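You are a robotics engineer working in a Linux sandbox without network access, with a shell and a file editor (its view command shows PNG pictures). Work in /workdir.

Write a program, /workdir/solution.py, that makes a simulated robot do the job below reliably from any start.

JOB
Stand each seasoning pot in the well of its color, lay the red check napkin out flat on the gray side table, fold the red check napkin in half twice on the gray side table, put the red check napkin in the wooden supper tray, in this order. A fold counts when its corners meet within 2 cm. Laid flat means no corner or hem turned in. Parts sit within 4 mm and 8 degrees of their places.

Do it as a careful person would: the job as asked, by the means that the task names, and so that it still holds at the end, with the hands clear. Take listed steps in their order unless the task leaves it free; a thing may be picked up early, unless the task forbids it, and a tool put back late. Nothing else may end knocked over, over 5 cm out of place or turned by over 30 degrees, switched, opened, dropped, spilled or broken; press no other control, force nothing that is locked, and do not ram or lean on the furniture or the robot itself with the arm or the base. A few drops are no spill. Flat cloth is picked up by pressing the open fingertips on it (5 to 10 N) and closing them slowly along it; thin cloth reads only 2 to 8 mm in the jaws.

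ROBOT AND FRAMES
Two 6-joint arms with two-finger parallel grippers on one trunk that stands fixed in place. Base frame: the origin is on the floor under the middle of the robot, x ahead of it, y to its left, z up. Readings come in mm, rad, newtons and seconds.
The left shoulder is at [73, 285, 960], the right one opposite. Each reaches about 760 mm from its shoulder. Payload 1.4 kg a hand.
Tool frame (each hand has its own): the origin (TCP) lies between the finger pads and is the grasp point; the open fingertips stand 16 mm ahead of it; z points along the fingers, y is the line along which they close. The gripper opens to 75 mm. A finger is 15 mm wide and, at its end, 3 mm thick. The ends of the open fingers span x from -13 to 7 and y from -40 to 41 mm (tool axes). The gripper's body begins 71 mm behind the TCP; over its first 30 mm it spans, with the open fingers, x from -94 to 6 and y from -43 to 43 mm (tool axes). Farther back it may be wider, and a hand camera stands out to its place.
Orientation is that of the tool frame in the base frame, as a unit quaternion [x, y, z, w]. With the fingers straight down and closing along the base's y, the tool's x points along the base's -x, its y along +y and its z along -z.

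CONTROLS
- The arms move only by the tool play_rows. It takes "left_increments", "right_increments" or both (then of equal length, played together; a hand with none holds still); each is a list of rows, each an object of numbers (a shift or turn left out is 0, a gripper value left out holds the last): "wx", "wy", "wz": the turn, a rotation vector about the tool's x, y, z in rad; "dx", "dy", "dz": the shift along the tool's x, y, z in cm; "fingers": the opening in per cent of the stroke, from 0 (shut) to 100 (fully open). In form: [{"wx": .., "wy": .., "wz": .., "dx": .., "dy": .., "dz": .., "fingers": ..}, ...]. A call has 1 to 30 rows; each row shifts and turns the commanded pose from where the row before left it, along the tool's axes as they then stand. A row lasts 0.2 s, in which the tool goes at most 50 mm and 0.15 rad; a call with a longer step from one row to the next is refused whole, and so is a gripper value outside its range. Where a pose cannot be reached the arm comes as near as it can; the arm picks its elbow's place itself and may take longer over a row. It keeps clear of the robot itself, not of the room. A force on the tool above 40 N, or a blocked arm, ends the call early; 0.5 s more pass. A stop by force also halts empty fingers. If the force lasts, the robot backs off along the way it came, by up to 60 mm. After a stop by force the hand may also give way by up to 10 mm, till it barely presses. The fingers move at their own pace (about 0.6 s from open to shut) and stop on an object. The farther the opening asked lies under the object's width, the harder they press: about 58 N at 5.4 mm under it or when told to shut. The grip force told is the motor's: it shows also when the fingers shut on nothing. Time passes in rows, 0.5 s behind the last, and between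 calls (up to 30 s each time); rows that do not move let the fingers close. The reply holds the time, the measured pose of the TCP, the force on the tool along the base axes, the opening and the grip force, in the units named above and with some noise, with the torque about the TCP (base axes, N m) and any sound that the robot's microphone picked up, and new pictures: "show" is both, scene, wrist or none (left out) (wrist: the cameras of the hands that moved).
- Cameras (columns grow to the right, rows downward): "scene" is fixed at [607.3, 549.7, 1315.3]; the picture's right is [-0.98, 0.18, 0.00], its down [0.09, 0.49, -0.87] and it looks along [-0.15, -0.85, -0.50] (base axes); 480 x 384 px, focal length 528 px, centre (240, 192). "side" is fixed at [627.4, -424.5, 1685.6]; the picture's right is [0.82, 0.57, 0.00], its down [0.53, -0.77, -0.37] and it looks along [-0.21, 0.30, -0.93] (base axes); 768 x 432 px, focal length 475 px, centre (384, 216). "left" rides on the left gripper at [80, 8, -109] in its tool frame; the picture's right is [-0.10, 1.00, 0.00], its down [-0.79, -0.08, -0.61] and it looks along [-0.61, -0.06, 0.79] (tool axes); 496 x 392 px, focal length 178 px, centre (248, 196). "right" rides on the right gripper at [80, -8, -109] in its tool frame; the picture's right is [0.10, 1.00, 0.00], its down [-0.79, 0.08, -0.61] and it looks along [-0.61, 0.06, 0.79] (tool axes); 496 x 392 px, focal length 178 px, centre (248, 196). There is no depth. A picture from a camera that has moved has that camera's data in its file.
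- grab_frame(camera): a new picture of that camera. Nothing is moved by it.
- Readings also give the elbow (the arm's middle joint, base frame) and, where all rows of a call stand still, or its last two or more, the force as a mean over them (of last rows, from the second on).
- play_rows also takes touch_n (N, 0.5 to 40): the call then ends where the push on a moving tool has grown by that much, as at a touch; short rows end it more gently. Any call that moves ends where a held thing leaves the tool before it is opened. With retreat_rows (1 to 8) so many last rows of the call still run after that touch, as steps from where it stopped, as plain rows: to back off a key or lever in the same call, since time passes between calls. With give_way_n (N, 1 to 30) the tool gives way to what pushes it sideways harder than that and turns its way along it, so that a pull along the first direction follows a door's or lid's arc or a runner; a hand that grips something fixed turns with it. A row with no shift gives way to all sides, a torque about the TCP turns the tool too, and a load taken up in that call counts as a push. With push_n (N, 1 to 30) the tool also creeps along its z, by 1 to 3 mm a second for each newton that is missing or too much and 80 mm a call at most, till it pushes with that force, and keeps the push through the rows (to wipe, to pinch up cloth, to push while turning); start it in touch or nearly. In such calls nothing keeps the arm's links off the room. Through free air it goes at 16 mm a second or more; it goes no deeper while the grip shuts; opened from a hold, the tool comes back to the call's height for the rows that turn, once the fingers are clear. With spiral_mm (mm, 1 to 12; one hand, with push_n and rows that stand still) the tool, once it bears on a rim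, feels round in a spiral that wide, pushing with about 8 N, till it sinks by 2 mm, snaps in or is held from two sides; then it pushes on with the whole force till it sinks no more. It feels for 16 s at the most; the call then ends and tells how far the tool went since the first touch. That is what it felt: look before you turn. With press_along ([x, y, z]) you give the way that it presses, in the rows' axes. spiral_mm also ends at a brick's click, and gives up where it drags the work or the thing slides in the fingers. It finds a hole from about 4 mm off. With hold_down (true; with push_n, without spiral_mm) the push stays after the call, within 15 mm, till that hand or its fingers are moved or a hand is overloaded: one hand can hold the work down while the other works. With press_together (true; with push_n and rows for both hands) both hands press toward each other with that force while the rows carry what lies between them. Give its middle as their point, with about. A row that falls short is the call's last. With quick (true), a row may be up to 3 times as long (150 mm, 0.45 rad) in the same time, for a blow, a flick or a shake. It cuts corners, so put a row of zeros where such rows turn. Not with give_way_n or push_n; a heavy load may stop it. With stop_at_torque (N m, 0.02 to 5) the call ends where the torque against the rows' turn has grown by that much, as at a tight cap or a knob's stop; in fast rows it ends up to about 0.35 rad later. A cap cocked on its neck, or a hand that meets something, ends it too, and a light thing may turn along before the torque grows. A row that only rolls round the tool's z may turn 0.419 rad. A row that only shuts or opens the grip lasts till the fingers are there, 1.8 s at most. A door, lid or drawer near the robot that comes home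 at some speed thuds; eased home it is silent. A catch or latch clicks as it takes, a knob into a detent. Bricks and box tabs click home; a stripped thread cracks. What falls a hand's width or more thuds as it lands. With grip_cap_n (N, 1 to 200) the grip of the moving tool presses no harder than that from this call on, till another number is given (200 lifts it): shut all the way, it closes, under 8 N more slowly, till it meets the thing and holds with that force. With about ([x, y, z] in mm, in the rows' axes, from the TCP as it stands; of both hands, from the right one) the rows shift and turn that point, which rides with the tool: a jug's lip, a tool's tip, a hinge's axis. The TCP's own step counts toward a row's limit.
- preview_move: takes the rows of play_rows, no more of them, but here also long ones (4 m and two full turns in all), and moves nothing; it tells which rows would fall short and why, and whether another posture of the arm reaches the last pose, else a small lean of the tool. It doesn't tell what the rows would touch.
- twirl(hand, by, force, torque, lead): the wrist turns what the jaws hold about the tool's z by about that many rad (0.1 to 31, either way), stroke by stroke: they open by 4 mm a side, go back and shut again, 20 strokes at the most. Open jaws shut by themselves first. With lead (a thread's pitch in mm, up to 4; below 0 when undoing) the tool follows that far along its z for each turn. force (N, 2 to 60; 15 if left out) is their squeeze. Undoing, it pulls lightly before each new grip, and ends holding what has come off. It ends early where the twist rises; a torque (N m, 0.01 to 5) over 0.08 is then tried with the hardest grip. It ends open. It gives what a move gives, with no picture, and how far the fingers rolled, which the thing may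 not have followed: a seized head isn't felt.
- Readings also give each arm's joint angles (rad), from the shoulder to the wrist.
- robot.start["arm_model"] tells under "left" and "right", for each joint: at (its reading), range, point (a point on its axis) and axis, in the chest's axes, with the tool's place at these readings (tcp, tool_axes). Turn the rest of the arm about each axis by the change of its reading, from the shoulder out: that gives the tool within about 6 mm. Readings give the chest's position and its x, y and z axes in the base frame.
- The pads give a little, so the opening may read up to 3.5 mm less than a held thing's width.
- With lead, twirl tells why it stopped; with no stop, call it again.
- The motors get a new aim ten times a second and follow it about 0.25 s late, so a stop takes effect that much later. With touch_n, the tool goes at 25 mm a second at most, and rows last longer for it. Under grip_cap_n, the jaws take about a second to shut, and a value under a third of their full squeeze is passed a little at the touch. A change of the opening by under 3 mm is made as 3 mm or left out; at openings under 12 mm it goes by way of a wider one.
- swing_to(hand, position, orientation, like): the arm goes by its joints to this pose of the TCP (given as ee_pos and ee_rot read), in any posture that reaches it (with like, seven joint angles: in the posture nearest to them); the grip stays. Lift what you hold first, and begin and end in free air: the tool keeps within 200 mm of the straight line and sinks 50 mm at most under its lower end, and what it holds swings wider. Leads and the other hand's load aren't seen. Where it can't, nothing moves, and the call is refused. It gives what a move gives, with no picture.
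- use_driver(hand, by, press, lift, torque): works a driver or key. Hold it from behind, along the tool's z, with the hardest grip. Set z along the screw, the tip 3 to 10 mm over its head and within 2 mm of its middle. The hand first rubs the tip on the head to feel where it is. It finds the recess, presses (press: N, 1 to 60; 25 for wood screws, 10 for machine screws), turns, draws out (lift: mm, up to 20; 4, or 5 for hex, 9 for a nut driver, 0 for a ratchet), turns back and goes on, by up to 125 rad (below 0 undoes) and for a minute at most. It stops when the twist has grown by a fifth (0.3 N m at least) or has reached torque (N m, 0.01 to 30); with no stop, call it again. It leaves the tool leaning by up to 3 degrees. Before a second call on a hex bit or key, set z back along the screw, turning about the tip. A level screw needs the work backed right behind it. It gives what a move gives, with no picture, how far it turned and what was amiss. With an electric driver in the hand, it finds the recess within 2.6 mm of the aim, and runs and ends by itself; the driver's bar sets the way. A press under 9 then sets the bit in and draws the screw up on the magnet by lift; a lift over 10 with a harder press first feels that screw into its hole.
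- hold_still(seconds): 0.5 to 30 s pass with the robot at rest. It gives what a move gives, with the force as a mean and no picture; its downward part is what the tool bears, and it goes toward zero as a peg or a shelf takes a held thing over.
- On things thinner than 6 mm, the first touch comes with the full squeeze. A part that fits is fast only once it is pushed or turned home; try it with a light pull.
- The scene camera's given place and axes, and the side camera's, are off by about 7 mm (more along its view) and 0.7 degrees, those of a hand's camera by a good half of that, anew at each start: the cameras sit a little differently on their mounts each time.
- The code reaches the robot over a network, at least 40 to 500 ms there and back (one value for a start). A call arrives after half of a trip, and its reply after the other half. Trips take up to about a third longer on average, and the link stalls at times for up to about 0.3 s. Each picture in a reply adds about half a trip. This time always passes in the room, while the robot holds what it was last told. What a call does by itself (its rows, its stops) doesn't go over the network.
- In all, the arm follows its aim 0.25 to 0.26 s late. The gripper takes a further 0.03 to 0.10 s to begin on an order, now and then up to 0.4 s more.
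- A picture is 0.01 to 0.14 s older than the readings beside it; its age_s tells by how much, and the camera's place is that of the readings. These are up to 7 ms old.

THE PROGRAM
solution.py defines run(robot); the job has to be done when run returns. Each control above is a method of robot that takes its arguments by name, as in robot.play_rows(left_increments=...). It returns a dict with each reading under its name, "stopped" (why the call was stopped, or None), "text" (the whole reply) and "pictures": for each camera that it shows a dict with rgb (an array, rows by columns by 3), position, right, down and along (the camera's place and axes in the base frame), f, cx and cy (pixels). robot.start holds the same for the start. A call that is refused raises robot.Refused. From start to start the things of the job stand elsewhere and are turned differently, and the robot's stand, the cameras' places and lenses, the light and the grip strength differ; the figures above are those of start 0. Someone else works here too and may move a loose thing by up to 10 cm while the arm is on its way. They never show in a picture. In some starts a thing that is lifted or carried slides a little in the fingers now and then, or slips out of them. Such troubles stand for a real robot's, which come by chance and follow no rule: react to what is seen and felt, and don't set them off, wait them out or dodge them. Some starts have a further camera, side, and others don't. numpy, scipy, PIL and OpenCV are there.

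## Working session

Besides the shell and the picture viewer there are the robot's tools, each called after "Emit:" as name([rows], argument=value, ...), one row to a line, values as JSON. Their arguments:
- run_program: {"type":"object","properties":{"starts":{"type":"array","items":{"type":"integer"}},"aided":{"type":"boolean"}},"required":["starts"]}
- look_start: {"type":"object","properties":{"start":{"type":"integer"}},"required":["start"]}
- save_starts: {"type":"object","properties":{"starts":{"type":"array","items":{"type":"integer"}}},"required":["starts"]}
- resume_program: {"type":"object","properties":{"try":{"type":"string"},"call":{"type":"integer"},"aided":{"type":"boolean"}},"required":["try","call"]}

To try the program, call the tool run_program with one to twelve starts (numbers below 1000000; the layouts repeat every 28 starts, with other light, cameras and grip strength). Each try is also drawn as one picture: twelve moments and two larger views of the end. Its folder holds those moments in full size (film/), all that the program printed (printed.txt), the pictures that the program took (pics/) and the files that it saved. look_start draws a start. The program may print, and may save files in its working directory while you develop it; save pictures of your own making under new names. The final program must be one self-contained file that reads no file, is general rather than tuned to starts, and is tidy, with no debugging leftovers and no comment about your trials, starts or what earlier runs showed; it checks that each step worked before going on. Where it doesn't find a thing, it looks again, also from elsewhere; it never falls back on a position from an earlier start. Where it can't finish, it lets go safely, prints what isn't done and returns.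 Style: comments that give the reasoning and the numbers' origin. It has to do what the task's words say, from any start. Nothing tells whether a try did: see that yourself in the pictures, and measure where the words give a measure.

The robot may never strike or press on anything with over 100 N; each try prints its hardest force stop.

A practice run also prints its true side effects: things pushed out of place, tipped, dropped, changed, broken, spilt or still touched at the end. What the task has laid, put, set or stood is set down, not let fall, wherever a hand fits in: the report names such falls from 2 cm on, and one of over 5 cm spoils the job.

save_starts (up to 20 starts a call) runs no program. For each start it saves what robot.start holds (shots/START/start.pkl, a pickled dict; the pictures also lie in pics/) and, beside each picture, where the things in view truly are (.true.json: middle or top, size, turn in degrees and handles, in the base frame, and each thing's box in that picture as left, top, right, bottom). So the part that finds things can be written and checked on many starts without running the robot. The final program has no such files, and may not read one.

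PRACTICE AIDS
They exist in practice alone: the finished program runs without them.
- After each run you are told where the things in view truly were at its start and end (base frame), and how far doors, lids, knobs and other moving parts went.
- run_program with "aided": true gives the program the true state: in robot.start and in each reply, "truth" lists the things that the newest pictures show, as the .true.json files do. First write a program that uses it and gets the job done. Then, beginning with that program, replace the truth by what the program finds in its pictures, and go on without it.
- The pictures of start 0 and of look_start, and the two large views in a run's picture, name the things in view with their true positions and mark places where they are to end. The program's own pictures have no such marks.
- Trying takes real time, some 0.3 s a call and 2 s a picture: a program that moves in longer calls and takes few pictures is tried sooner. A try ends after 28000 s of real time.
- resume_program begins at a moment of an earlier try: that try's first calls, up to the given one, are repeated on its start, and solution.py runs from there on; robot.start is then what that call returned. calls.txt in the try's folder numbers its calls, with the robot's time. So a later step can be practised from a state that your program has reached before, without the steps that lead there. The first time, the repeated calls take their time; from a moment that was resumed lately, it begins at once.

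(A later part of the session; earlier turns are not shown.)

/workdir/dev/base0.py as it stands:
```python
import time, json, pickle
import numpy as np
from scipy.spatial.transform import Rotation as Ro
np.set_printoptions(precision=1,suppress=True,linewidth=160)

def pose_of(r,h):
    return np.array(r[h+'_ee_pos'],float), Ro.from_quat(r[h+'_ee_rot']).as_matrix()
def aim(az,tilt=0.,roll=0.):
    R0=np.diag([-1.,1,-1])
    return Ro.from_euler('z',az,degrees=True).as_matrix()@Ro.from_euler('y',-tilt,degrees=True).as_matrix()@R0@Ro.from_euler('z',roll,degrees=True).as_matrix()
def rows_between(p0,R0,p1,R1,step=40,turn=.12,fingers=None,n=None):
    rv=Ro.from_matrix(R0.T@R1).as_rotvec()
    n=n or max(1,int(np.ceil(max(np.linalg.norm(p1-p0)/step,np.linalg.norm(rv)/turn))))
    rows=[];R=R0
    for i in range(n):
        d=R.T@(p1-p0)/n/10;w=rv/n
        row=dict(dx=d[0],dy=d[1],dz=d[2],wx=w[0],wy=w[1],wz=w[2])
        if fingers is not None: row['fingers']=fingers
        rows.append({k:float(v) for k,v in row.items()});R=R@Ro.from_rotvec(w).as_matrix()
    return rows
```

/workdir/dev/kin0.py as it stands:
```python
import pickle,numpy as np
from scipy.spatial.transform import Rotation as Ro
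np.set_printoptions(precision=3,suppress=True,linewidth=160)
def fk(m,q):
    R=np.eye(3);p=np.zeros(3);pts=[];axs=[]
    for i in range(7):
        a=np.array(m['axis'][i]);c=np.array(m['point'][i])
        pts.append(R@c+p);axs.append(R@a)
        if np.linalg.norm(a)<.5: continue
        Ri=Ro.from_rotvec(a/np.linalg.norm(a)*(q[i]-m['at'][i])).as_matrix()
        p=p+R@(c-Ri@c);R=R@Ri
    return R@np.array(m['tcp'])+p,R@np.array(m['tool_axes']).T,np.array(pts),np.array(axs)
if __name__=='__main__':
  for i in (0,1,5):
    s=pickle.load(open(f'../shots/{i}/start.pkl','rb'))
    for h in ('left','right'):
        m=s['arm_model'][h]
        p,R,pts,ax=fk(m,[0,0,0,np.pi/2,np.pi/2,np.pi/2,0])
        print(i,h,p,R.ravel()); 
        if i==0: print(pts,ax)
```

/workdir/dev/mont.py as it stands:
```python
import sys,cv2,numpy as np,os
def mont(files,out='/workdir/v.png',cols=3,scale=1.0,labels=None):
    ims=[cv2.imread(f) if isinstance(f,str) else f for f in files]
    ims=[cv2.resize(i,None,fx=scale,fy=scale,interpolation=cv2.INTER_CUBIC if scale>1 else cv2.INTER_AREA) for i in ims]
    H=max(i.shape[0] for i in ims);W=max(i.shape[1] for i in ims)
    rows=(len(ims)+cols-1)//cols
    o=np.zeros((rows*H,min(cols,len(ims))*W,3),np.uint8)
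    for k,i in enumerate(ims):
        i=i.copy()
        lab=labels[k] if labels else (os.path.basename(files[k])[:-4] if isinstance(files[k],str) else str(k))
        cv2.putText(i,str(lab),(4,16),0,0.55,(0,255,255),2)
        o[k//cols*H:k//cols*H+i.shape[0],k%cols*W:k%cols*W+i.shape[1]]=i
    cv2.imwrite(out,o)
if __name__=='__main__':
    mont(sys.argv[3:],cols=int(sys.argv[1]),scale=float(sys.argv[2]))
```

View /workdir/v.png

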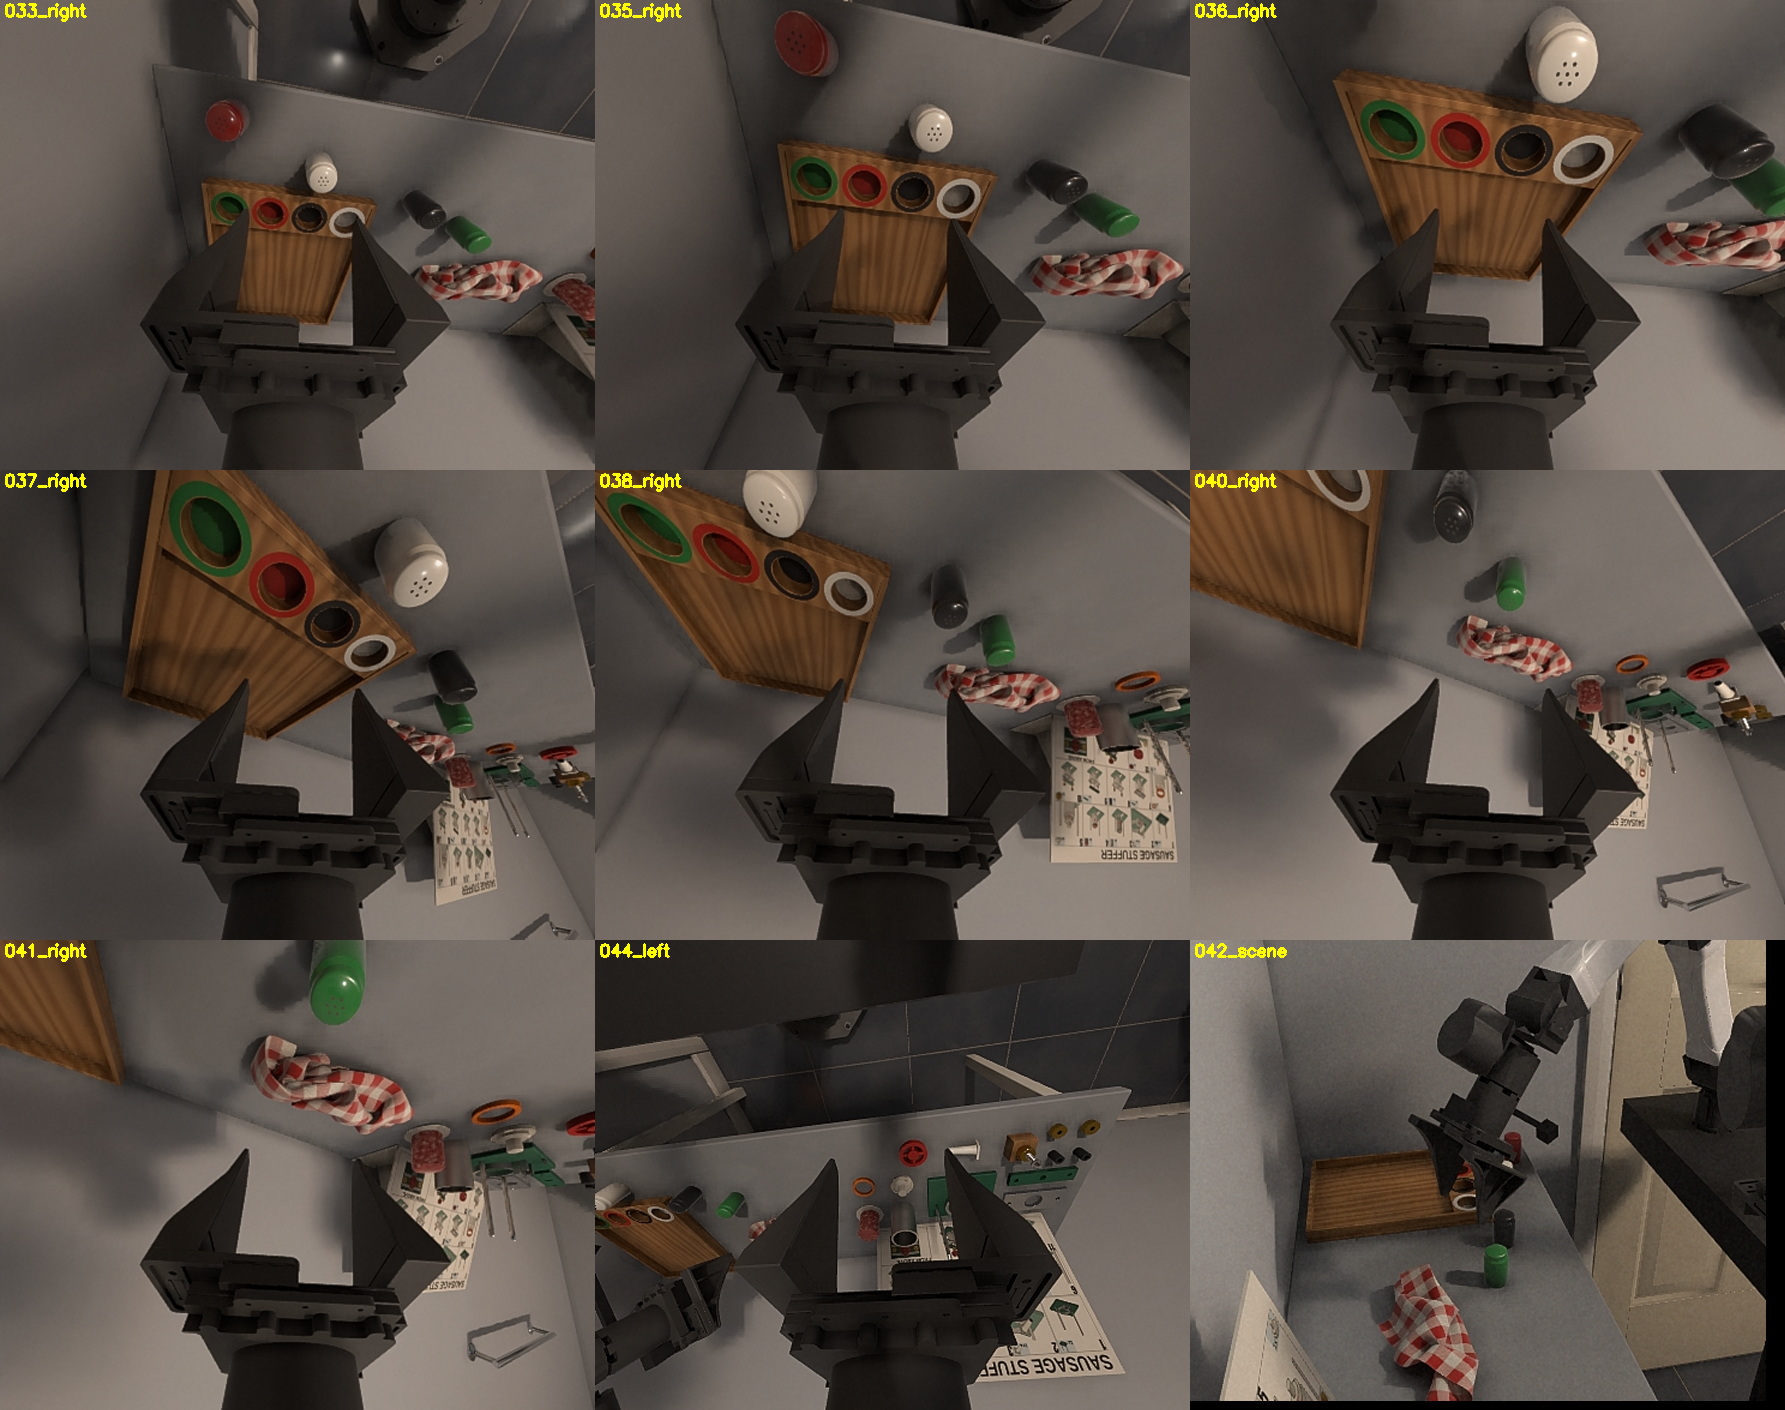

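```bash
cd /workdir; cat > dev/ov.py <<'E'
import cv2,json,numpy as np,sys
sys.path.insert(0,'/workdir/dev')
from mont import mont
def load(f):
    c=json.load(open(f[:-4]+'.json'));c={k:np.array(v) for k,v in c.items()};c['bgr']=cv2.imread(f);c['rgb']=c['bgr'][...,::-1].copy();return c
def proj(c,P):
    d=np.asarray(P,float)-c['position'];z=d@c['along']
    return np.stack([c['cx']+c['f']*(d@c['right'])/z,c['cy']+c['f']*(d@c['down'])/z],-1)
def back(c,uv,z):
    uv=np.asarray(uv,float)
    d=c['along']+((uv[...,0]-c['cx'])/c['f'])[...,None]*c['right']+((uv[...,1]-c['cy'])/c['f'])[...,None]*c['down']
    return c['position']+d*((z-c['position'][2])/d[...,2])[...,None]
def line(im,c,P,col,s):
    P=np.array(P,float);Q=np.concatenate([np.linspace(P[i],P[i+1],20) for i in range(len(P)-1)])
    Q=Q[(Q-c['position'])@c['along']>10]
    cv2.polylines(im,[np.round(((proj(c,Q))*s-.5)*8).astype(np.int32)],False,col,1,cv2.LINE_AA,3)
def circ(x,y,z,r): t=np.linspace(0,2*np.pi,25);return np.c_[x+r*np.cos(t),y+r*np.sin(t),z+0*t]
def rect(x,y,z,a,b): return [[x+i*a/2,y+j*b/2,z] for i,j in ((-1,-1),(-1,1),(1,1),(1,-1),(-1,-1))]
if __name__=='__main__':
    ims=[];s=1.7
    for f in sys.argv[1:]:
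        c=load(f);im=cv2.resize(c['bgr'],None,fx=s,fy=s,interpolation=cv2.INTER_CUBIC)
        line(im,c,rect(580,-380,764,288,228),(0,255,255),s);line(im,c,rect(535,65,740,410,1200),(255,255,0),s)
        for p in ([400,-352],[431,-206],[360,-457],[460,-122]):
            line(im,c,circ(*p,740,17),(0,255,0),s);line(im,c,circ(*p,797,17),(0,255,0),s)
        ims.append(im)
    mont(ims,cols=2)
E
python3 dev/ov.py runs/003_start0/pics/0{33,36,37}_right.png runs/003_start0/pics/044_left.png
```

```text
(no output)
```

View /workdir/v.png

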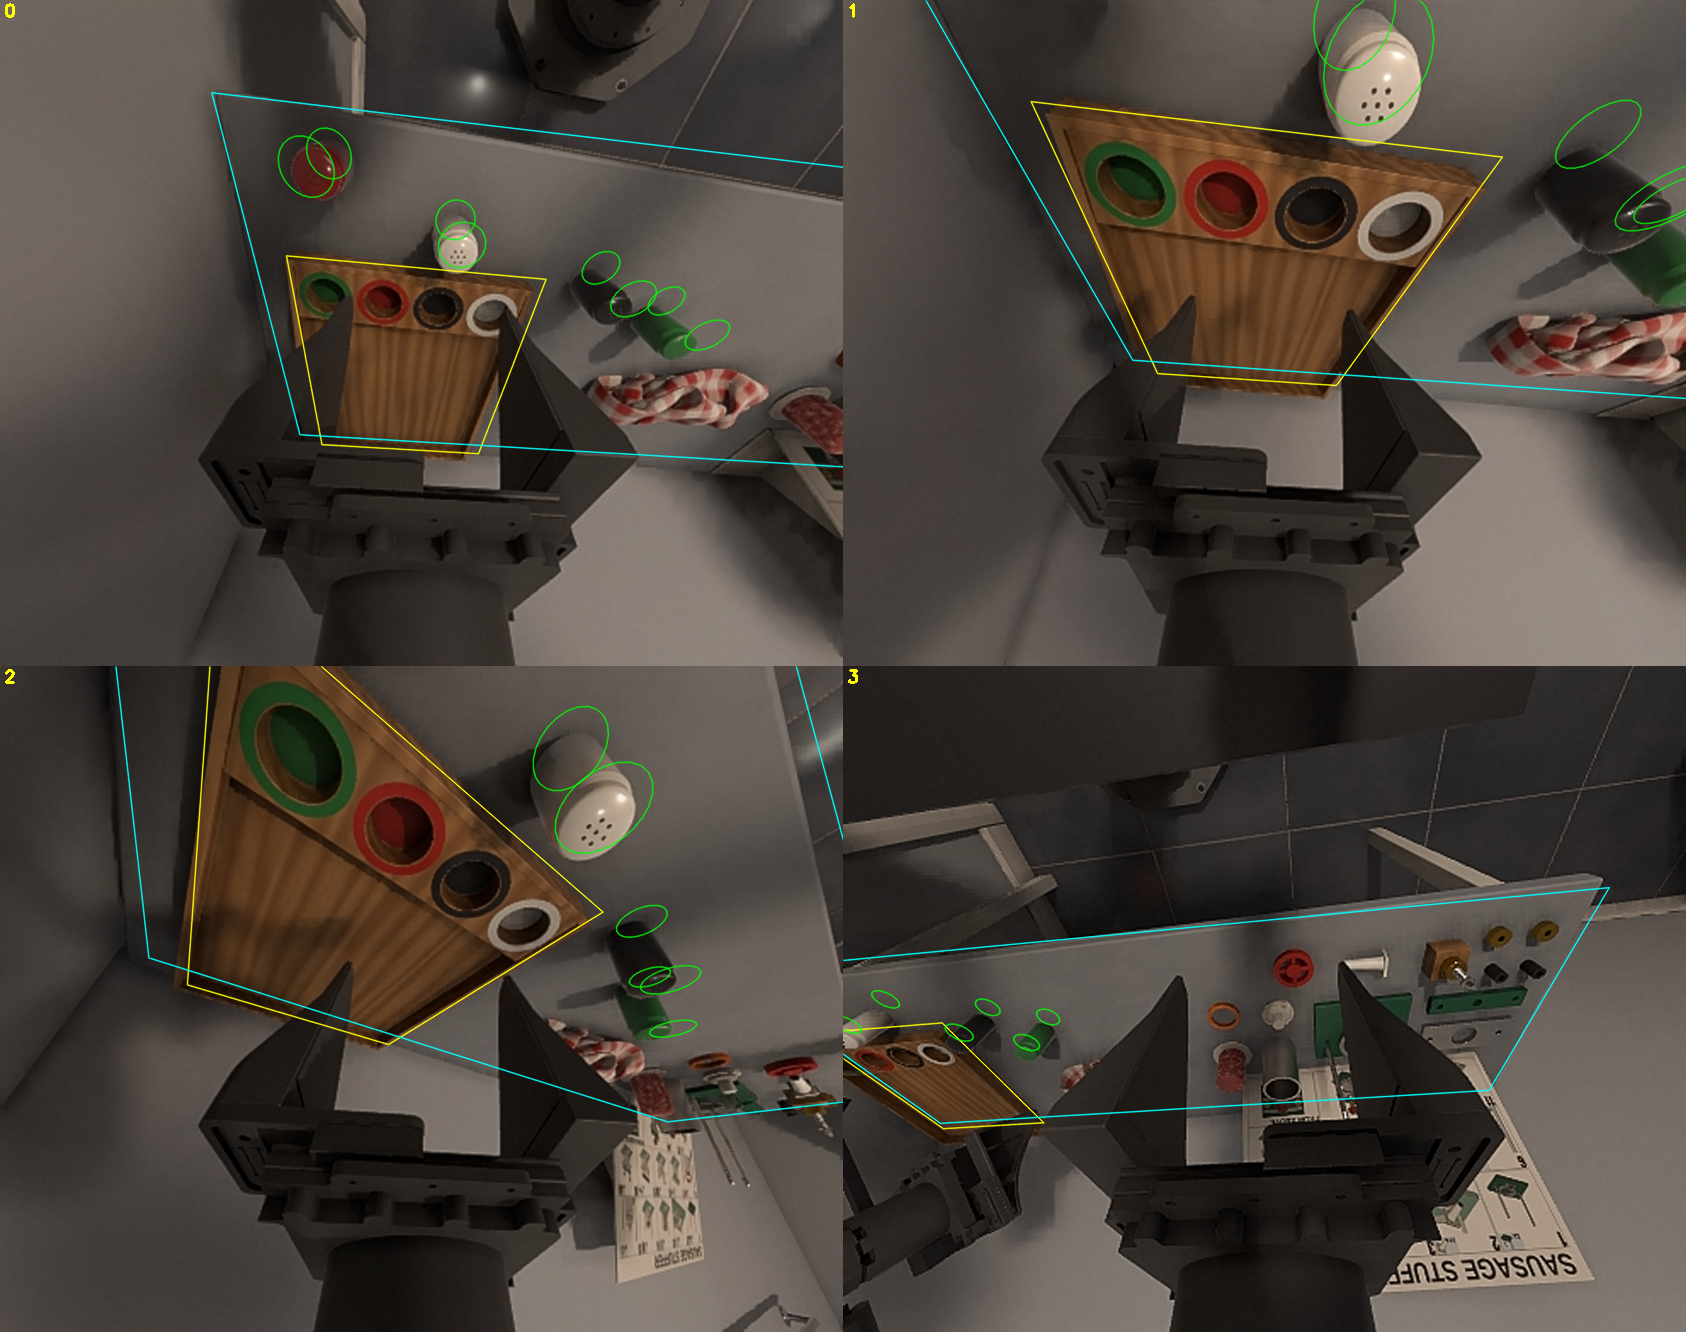

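```bash
cd /workdir && cat >> dev/base0.py <<'E'

class Dev:
    def __init__(s,robot):
        s.rb=robot;s.r=robot.start;s.t0=time.time();s.truth=robot.start.get('truth')
    def pose(s,h): return pose_of(s.r,h)
    def play(s,tag='',**kw):
        r=s.rb.play_rows(**kw);s.r=r
        out=f"{tag} t={r['t']} real={time.time()-s.t0:.0f}"
        for h in ('left','right'):
            if h+'_increments' in kw: out+=f" | {h[0]} {r[h+'_ee_pos']} F={r[h+'_ft_force']} w={r[h+'_gripper_width']} g={r[h+'_grasp_force']}"
        print(out,r['stopped'] or '')
        extra=[l for l in r['text'].split('\n') if not l.startswith(('left_','right_','t:','chest','left joints','right joints'))]
        if extra: print('    ',extra)
        return r
    def go(s,left=None,right=None,step=40,turn=.12,fingers=None,tag='go',**kw):
        T={h:t for h,t in (('left',left),('right',right)) if t is not None}
        n=max(len(rows_between(*s.pose(h),np.array(t[0],float),t[1] if t[1] is not None else s.pose(h)[1],step,turn)) for h,t in T.items())
        rows={h:rows_between(*s.pose(h),np.array(t[0],float),t[1] if t[1] is not None else s.pose(h)[1],fingers=fingers,n=n) for h,t in T.items()}
        for i in range(0,n,30):
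            k=dict(kw)
            if i+30<n: k.pop('show',None)
            r=s.play(tag,**{h+'_increments':v[i:i+30] for h,v in rows.items()},**k)
            if r['stopped']: break
        return r
    def nap(s,cams=('scene','side')):
        t=None
        for c in cams:
            g=s.rb.grab_frame(camera=c)
            for x in g['truth']:
                if x['name']=='red check napkin': t=x
        if t: print('   NAP',t['own_corners'],t.get('lies_open'),t.get('top_z'),{k:v for k,v in t.items() if k not in('own_corners','lies_open','top_z','name','corners')})
        return t
E
cat dev/base0.py > solution.py; cat >> solution.py <<'E'
def run(robot):
    d=Dev(robot)
    n=d.nap(('scene',))
    c=np.array(n['centre'])
    d.go(left=([250,250,1000],aim(0)))
    R=aim(30,20)
    d.go(right=([c[0],c[1],880],R),show='wrist')
    d.go(right=([c[0],c[1],800],R),show='wrist')
    d.go(right=([c[0],c[1],745],R),step=5,touch_n=6,show='wrist')
    d.play('close',right_increments=[{'fingers':f} for f in (80,60,40,20,0,0,0)],show='wrist')
    d.nap()
    for z in (850,950,1050,1150,1220):
        d.go(right=([c[0],c[1],z],aim(30,20 if z<1000 else 45)),step=25,show='wrist')
        d.nap()
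    robot.hold_still(seconds=2);d.nap(('scene','side','left'))
E
```

```text
(no output)
```

Emit:
run_program(starts=[10], aided=true)

```text
start 10: the program ran to its end; ended at 42 s after 27 calls; force stops 0; side effects: check napkin is still touched; picture: runs/004_start10/film.png
truly, at the start (base frame, mm): white seasoning pot middle [329.0, -483.0, 768.0], turned -54.0 degrees; black seasoning pot middle [328.0, -318.0, 768.0], turned -29.0 degrees; red seasoning pot middle [320.0, -549.0, 768.0], turned 21.0 degrees; green seasoning pot middle [392.0, -276.0, 768.0], turned -112.0 degrees; red check napkin middle [516.0, -100.0, 756.0], its own corners [[459.0, -115.0, 741.0], [514.0, -184.0, 741.0], [575.0, -143.0, 741.0], [492.0, 26.0, 741.0]], 24% lying open; gray side table top [485.0, 15.0, 740.0], turned -90.0 degrees; wooden supper tray top [557.0, -430.0, 745.0], turned -90.0 degrees; piston ring middle [420.0, 120.0, 744.0], turned -90.0 degrees; roll of ground lamb middle [510.0, 117.0, 777.0], turned -90.0 degrees; hand wheel middle [347.0, 235.0, 747.0], turned -90.0 degrees; piston middle [425.0, 205.0, 757.0], turned -90.0 degrees; small ceramic coaster middle [510.0, 117.0, 743.0], turned 0.0 degrees; wooden supper tray middle [530.0, -430.0, 752.0], turned -90.0 degrees; stuffer barrel middle [510.0, 199.0, 782.0], turned -90.0 degrees; stuffing nozzle middle [350.0, 332.0, 750.0], turned 0.0 degrees
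truly, at the end (base frame, mm): white seasoning pot middle [329.0, -483.0, 768.0], turned -54.0 degrees; black seasoning pot middle [328.0, -318.0, 768.0], turned -29.0 degrees; red seasoning pot middle [320.0, -549.0, 768.0], turned 21.0 degrees; green seasoning pot middle [392.0, -276.0, 768.0], turned -112.0 degrees; red check napkin middle [517.0, -94.0, 1129.0], its own corners [[456.0, -117.0, 1078.0], [511.0, -154.0, 1043.0], [545.0, -109.0, 1123.0], [537.0, -46.0, 1072.0]], 13% lying open; gray side table top [485.0, 15.0, 740.0], turned -90.0 degrees; wooden supper tray top [557.0, -430.0, 745.0], turned -90.0 degrees; hand wheel middle [347.0, 235.0, 747.0], turned -90.0 degrees; stuffing nozzle middle [350.0, 332.0, 750.0], turned 0.0 degrees; spindle middle [355.0, 440.0, 784.0], turned 0.0 degrees; piston middle [425.0, 205.0, 757.0], turned -90.0 degrees; spindle holder middle [355.0, 440.0, 755.0], turned -90.0 degrees; piston ring middle [420.0, 120.0, 744.0], turned -90.0 degrees; stuffer base middle [473.0, 335.0, 820.0], turned -90.0 degrees; stuffer barrel middle [510.0, 199.0, 782.0], turned -90.0 degrees; brass nut middle [333.0, 507.0, 747.0], turned 0.0 degrees
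   NAP [[459.0, -115.0, 741.0], [514.0, -184.0, 741.0], [575.0, -143.0, 741.0], [492.0, 26.0, 741.0]] 0.24 785.0 {'centre': [516.0, -100.0, 756.0]}
go t=3.0 real=2 | l [249.8, 248.6, 1001.4] F=[2.1, -0.8, 1.4] w=75.1 g=0.0 
go t=5.9 real=3 | r [516.1, -99.7, 880.7] F=[-5.5, -3.2, -0.9] w=75.1 g=0.0 
go t=7.6 real=4 | r [517.6, -101.3, 799.9] F=[1.0, 0.5, 1.6] w=75.1 g=0.0 
go t=11.0 real=9 | r [516.4, -97.5, 754.5] F=[2.1, 0.6, 0.4] w=75.1 g=0.0 stopped in row 11 (right hand): the force on the tool changed by as much as was asked; the commanded pose now lies on the row's line, as far along as the tool got
     ["stopped in row 11 (right hand): the force on the tool changed by as much as was asked; the commanded pose now lies on the row's line, as far along as the tool got"]
close t=19.8 real=27 | r [517.4, -97.2, 755.7] F=[-0.2, -0.8, 2.0] w=4.3 g=59.1 
   NAP [[460.0, -116.0, 742.0], [544.0, -169.0, 741.0], [548.0, -128.0, 742.0], [499.0, 14.0, 741.0]] 0.2 795.0 {'centre': [524.0, -97.0, 755.0]}
go t=23.0 real=36 | r [513.5, -100.7, 846.9] F=[3.0, 1.8, -1.5] w=4.3 g=59.0 
   NAP [[438.0, -97.0, 797.0], [511.0, -168.0, 756.0], [541.0, -121.0, 808.0], [529.0, -63.0, 743.0]] 0.15 885.0 {'centre': [515.0, -99.0, 819.0]}
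go t=26.4 real=44 | r [515.9, -99.8, 950.1] F=[-6.1, -2.2, -2.9] w=4.3 g=59.2 
   NAP [[438.0, -100.0, 901.0], [512.0, -168.0, 859.0], [544.0, -120.0, 912.0], [531.0, -61.0, 848.0]] 0.15 989.0 {'centre': [517.0, -98.0, 923.0]}
go t=29.6 real=51 | r [515.8, -99.1, 1049.6] F=[-0.5, -0.6, -1.7] w=4.3 g=59.1 
   NAP [[457.0, -112.0, 976.0], [512.0, -150.0, 942.0], [548.0, -106.0, 1022.0], [540.0, -42.0, 970.0]] 0.14 1100.0 {'centre': [519.0, -91.0, 1027.0]}
go t=33.0 real=59 | r [514.9, -102.9, 1144.7] F=[0.9, 1.0, 0.5] w=4.3 g=59.7 
   NAP [[455.0, -117.0, 1076.0], [510.0, -153.0, 1041.0], [545.0, -108.0, 1121.0], [536.0, -45.0, 1070.0]] 0.13 1200.0 {'centre': [517.0, -94.0, 1127.0]}
go t=35.5 real=66 | r [514.8, -103.1, 1150.8] F=[-2.0, 0.4, -1.5] w=4.3 g=58.5 
     ["right hand out of reach, approached as far as the arm can: row 1 (row 1: the arm can't take that pose from this posture; short by 18.0 mm and 0.0 rad)"]
   NAP [[456.0, -117.0, 1078.0], [511.0, -153.0, 1043.0], [545.0, -109.0, 1123.0], [536.0, -46.0, 1072.0]] 0.13 1202.0 {'centre': [517.0, -94.0, 1129.0]}
   NAP [[456.0, -117.0, 1078.0], [511.0, -154.0, 1043.0], [545.0, -109.0, 1123.0], [537.0, -46.0, 1072.0]] 0.13 1202.0 {'centre': [517.0, -94.0, 1129.0]}
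```

View /workdir/runs/004_start10/film.png

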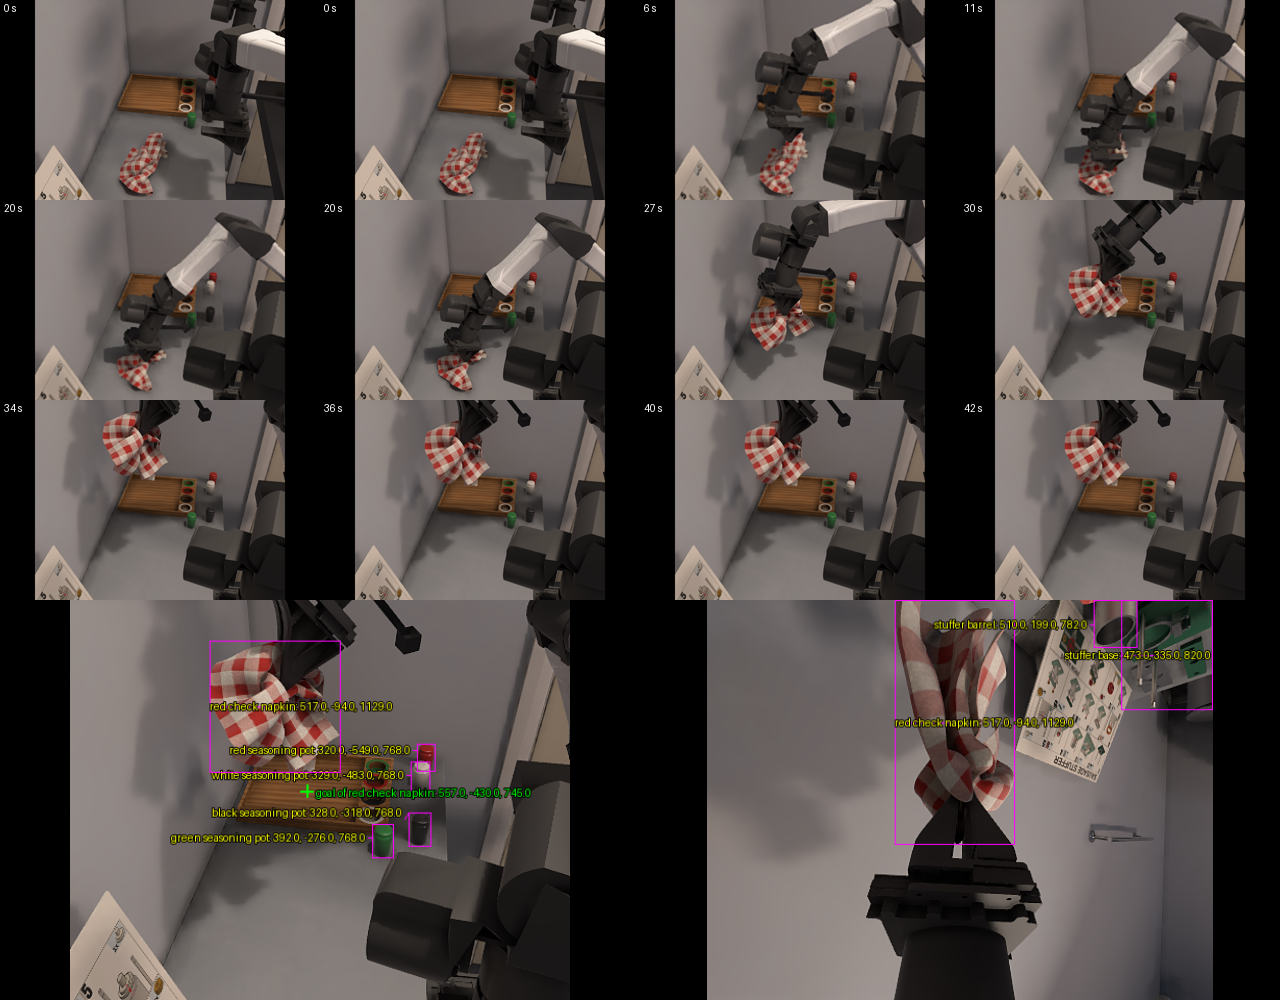

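```bash
cd /workdir; ls runs/004_start10/pics/*.png | tr '\n' ' '; python3 dev/mont.py 4 1.0 runs/004_start10/pics/*_right.png $(ls runs/004_start10/pics/*_scene.png | tail -1) $(ls runs/004_start10/pics/*_left.png | tail -1)
```

```text
runs/004_start10/pics/000_left.png runs/004_start10/pics/000_right.png runs/004_start10/pics/000_scene.png runs/004_start10/pics/000_side.png runs/004_start10/pics/001_scene.png runs/004_start10/pics/003_right.png runs/004_start10/pics/005_right.png runs/004_start10/pics/006_right.png runs/004_start10/pics/008_right.png runs/004_start10/pics/010_scene.png runs/004_start10/pics/011_side.png runs/004_start10/pics/012_right.png runs/004_start10/pics/013_scene.png runs/004_start10/pics/014_side.png runs/004_start10/pics/015_right.png runs/004_start10/pics/016_scene.png runs/004_start10/pics/017_side.png runs/004_start10/pics/018_right.png runs/004_start10/pics/019_scene.png runs/004_start10/pics/020_side.png runs/004_start10/pics/021_right.png runs/004_start10/pics/022_scene.png runs/004_start10/pics/023_side.png runs/004_start10/pics/024_right.png runs/004_start10/pics/025_scene.png runs/004_start10/pics/026_side.png runs/004_start10/pics/028_scene.png runs/004_start10/pics/029_side.png runs/004_start10/pics/030_left.png 
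```

View /workdir/v.png

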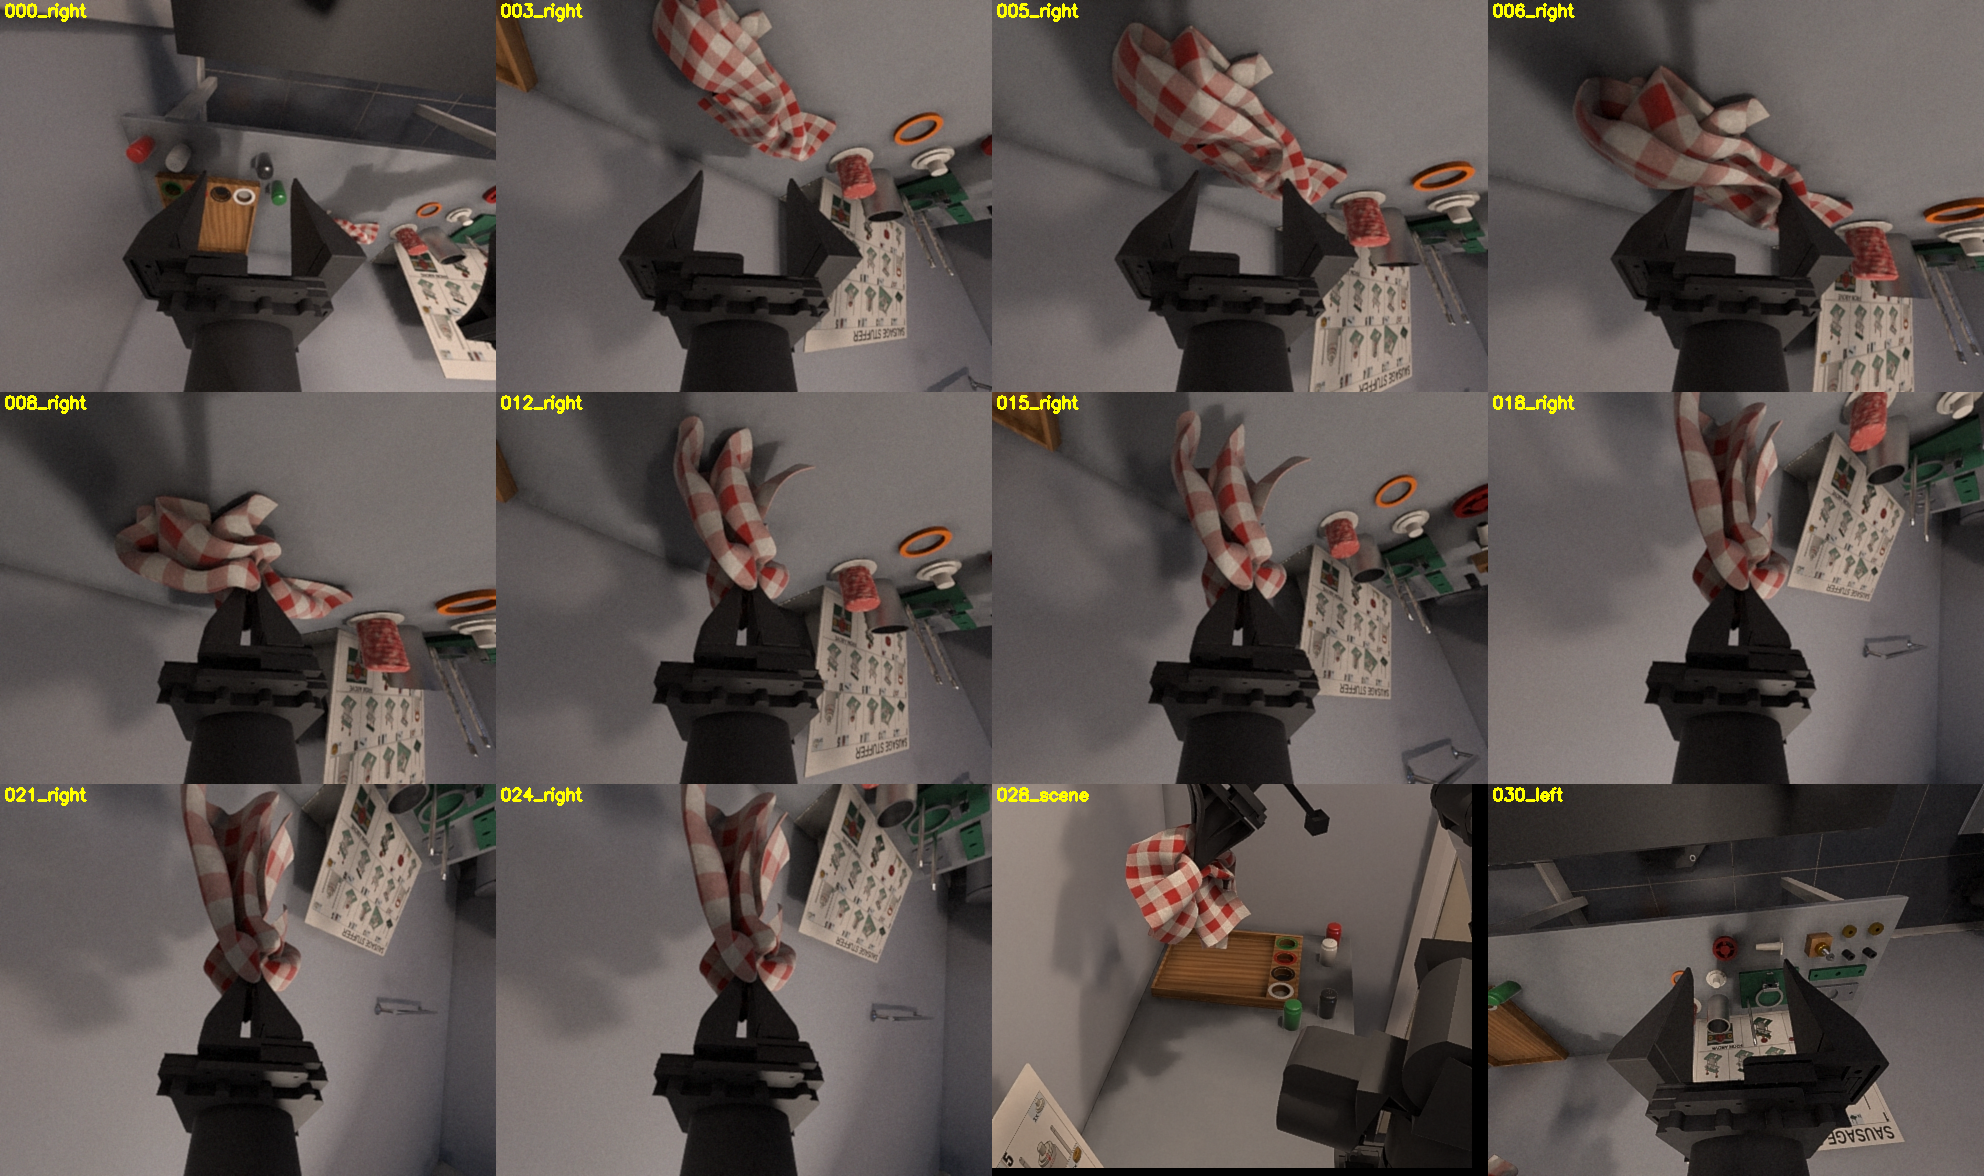

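```bash
cd /workdir; cat > dev/heaps.py <<'E'
import sys;sys.path.insert(0,'/workdir/dev')
from ov import *
import glob
def truth(i):
    th={}
    for f in glob.glob(f'/workdir/shots/{i}/pics/*.true.json'):
        for t in json.load(open(f))['things']: th[t['name']+('_top' if 'top' in t else '')]=t
    return th
if __name__=='__main__':
  ims=[];L=[]
  for i in map(int,sys.argv[1:]):
    th=truth(i);n=th['red check napkin']
    cs=[load(f'/workdir/shots/{i}/pics/000_{c}.png') for c in ('scene','side')]
    c=max(cs,key=lambda c:-c['along'][2])
    g=np.arange(-160,160,.8);X,Y=np.meshgrid(n['centre'][0]-g[50:-50],n['centre'][1]-g,indexing='ij')
    uv=proj(c,np.stack([X,Y,0*X+745],-1)).astype(np.float32)-.5
    im=cv2.remap(c['bgr'],uv[...,0],uv[...,1],cv2.INTER_CUBIC)
    im=np.clip(im*1.3,0,255).astype(np.uint8)
    for k,p in enumerate(n['own_corners']):
        q=back(c,proj(c,p),745);u=(int((n['centre'][1]-q[1]+160)/.8),int((n['centre'][0]-q[0]+120)/.8))
        cv2.circle(im,u,4,(0,255,0),1);cv2.putText(im,f'{k}:{p[2]-740:.0f}',(u[0]+5,u[1]-5),0,.4,(0,255,255),1)
    ims.append(im);L.append(i)
  mont(ims,cols=5,labels=L)
E
python3 dev/heaps.py 0 2 3 4 5 7 8 9 10 11 12 13 14 15 16 17 18 19 20 21 22 23 24 25 26
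```

```text
(no output)
```

View /workdir/v.png

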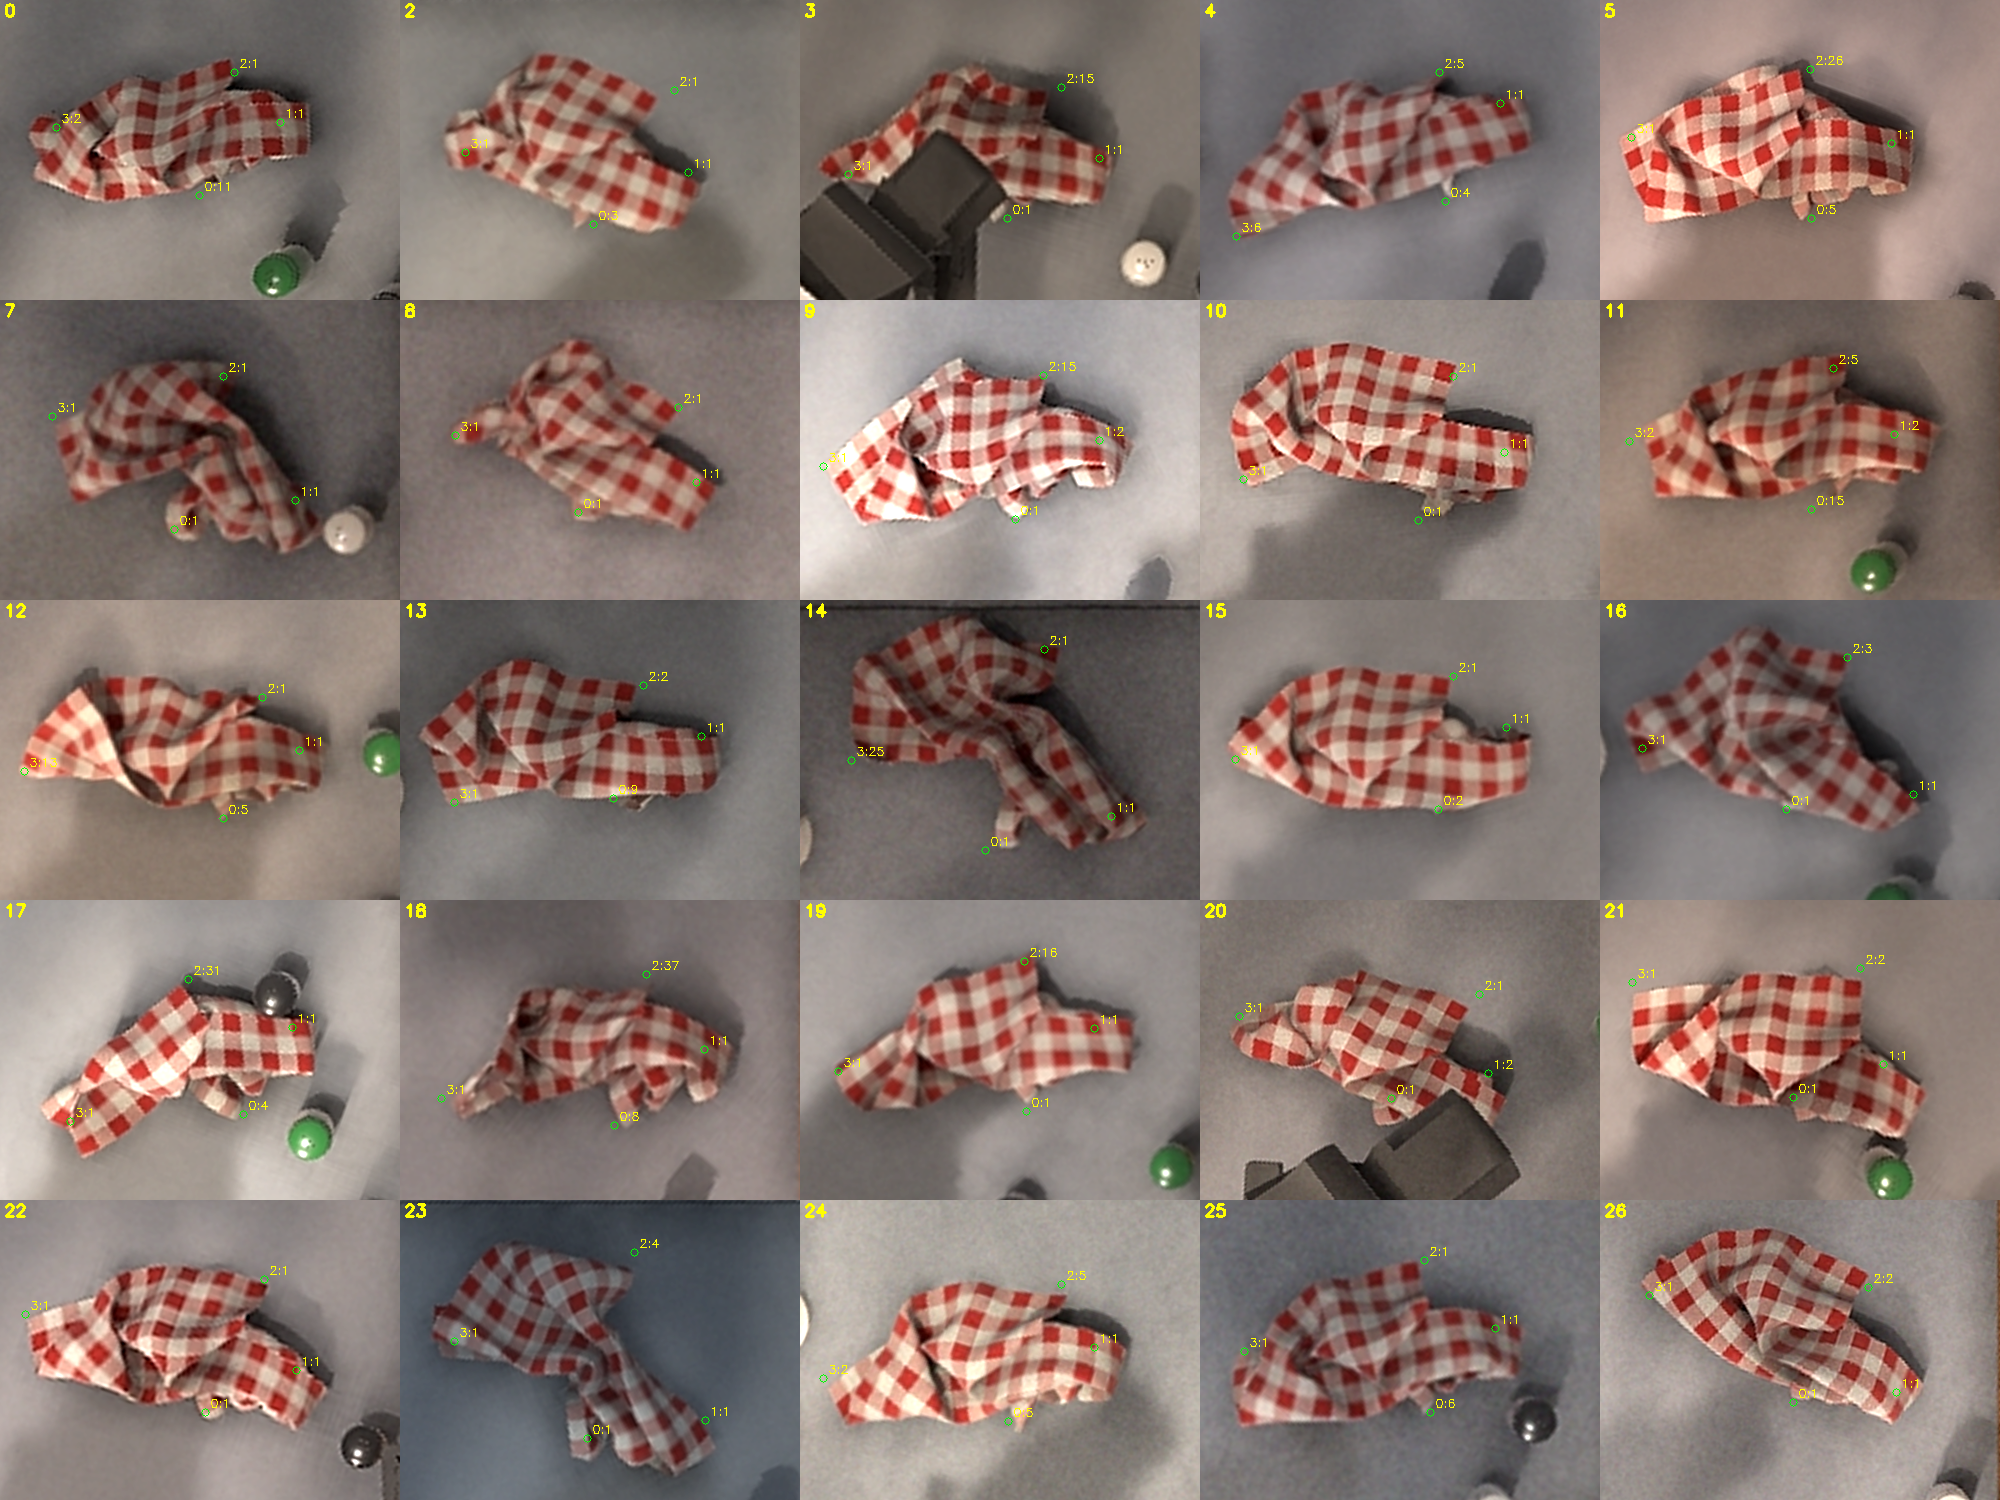

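```bash
cd /workdir && cat > dev/kin.py <<'E'
import numpy as np
from scipy.spatial.transform import Rotation as Ro
SIDE={'left':1,'right':-1}
LO=np.array([-2.58,-1.535,.035,-1.535,.035,-2.059]);HI=np.array([2.58,2.059,3.054,1.535,3.106,2.059])
def Rx(a): c,s=np.cos(a),np.sin(a);return np.array([[1,0,0],[0,c,-s],[0,s,c]])
def Ry(a): c,s=np.cos(a),np.sin(a);return np.array([[c,0,s],[0,1,0],[-s,0,c]])
def Rz(a): c,s=np.cos(a),np.sin(a);return np.array([[c,-s,0],[s,c,0],[0,0,1]])
DOWN=np.diag([-1.,1,-1])
def fk(h,q,links=False):
    s=-SIDE[h]
    R=Rz(s*q[0]);p=np.array([60,300*SIDE[h],960.])+R@[20,0,0];P=[p]
    R=R@Ry(q[1]);p=p+R@[0,0,264];P.append(p)
    R=R@Ry(np.pi/2-q[2])  if False else R@Ry(q[2]-np.pi/2);p=p+R@[245,0,60];P.append(p)
    R=R@Ry(q[3]-np.pi/2);p=p+R@[0,0,-74];P.append(p)
    R=R@Rx(-s*(q[4]-np.pi/2))@Rz(-s*q[5]);p=p+R@[-44,0,-166.3]
    return (p,R@DOWN,np.array(P)) if links else (p,R@DOWN)
E
cat > dev/t.py <<'E'
import pickle,sys;sys.path.insert(0,'/workdir/dev')
from kin import *
import kin0
s=pickle.load(open('/workdir/shots/0/start.pkl','rb'))
for h in SIDE:
    m=s['arm_model'][h]
    for q in (np.delete(m['at'],2),np.array([.3,.5,1.2,1.,1.2,.6]),np.array([0,0,np.pi/2,np.pi/2,np.pi/2,0]),np.array([0,0,np.pi/2+.3,np.pi/2,np.pi/2,0]),np.array([0,0,np.pi/2,np.pi/2-.3,np.pi/2,0])):
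        p,R=fk(h,q);p2,R2,_,_=kin0.fk(m,np.insert(q,2,0))
        print(h,p,p2+[0,0,960],np.abs(R-R2).max())
E
python3 dev/t.py
```

```text
left [273.608   3.353 957.57 ] [273.6   3.4 957.6] 0.00010838593785451487
left [ 473.32    84.829 1005.203] [ 473.288   84.921 1005.209] 5.008258395677867e-05
left [ 281.   300.  1043.7] [ 280.952  300.059 1043.723] 8.916335661308013e-05
left [218.74  300.    992.353] [218.704 300.053 992.383] 0.00011204944952765913
left [ 353.979  300.    1041.43 ] [ 353.916  300.066 1041.44 ] 6.413630750540245e-05
right [ 300.886 -256.016 1008.841] [ 300.9 -256.  1008.8] 6.356513435474501e-05
right [ 473.32   -84.829 1005.203] [ 473.321  -84.8   1005.161] 3.822520196736234e-05
right [ 281.  -300.  1043.7] [ 281.027 -299.983 1043.662] 6.634136305341994e-05
right [ 218.74  -300.     992.353] [ 218.747 -299.99   992.314] 9.752515428523151e-05
right [ 353.979 -300.    1041.43 ] [ 354.011 -299.976 1041.387] 3.5157682257250765e-05
```

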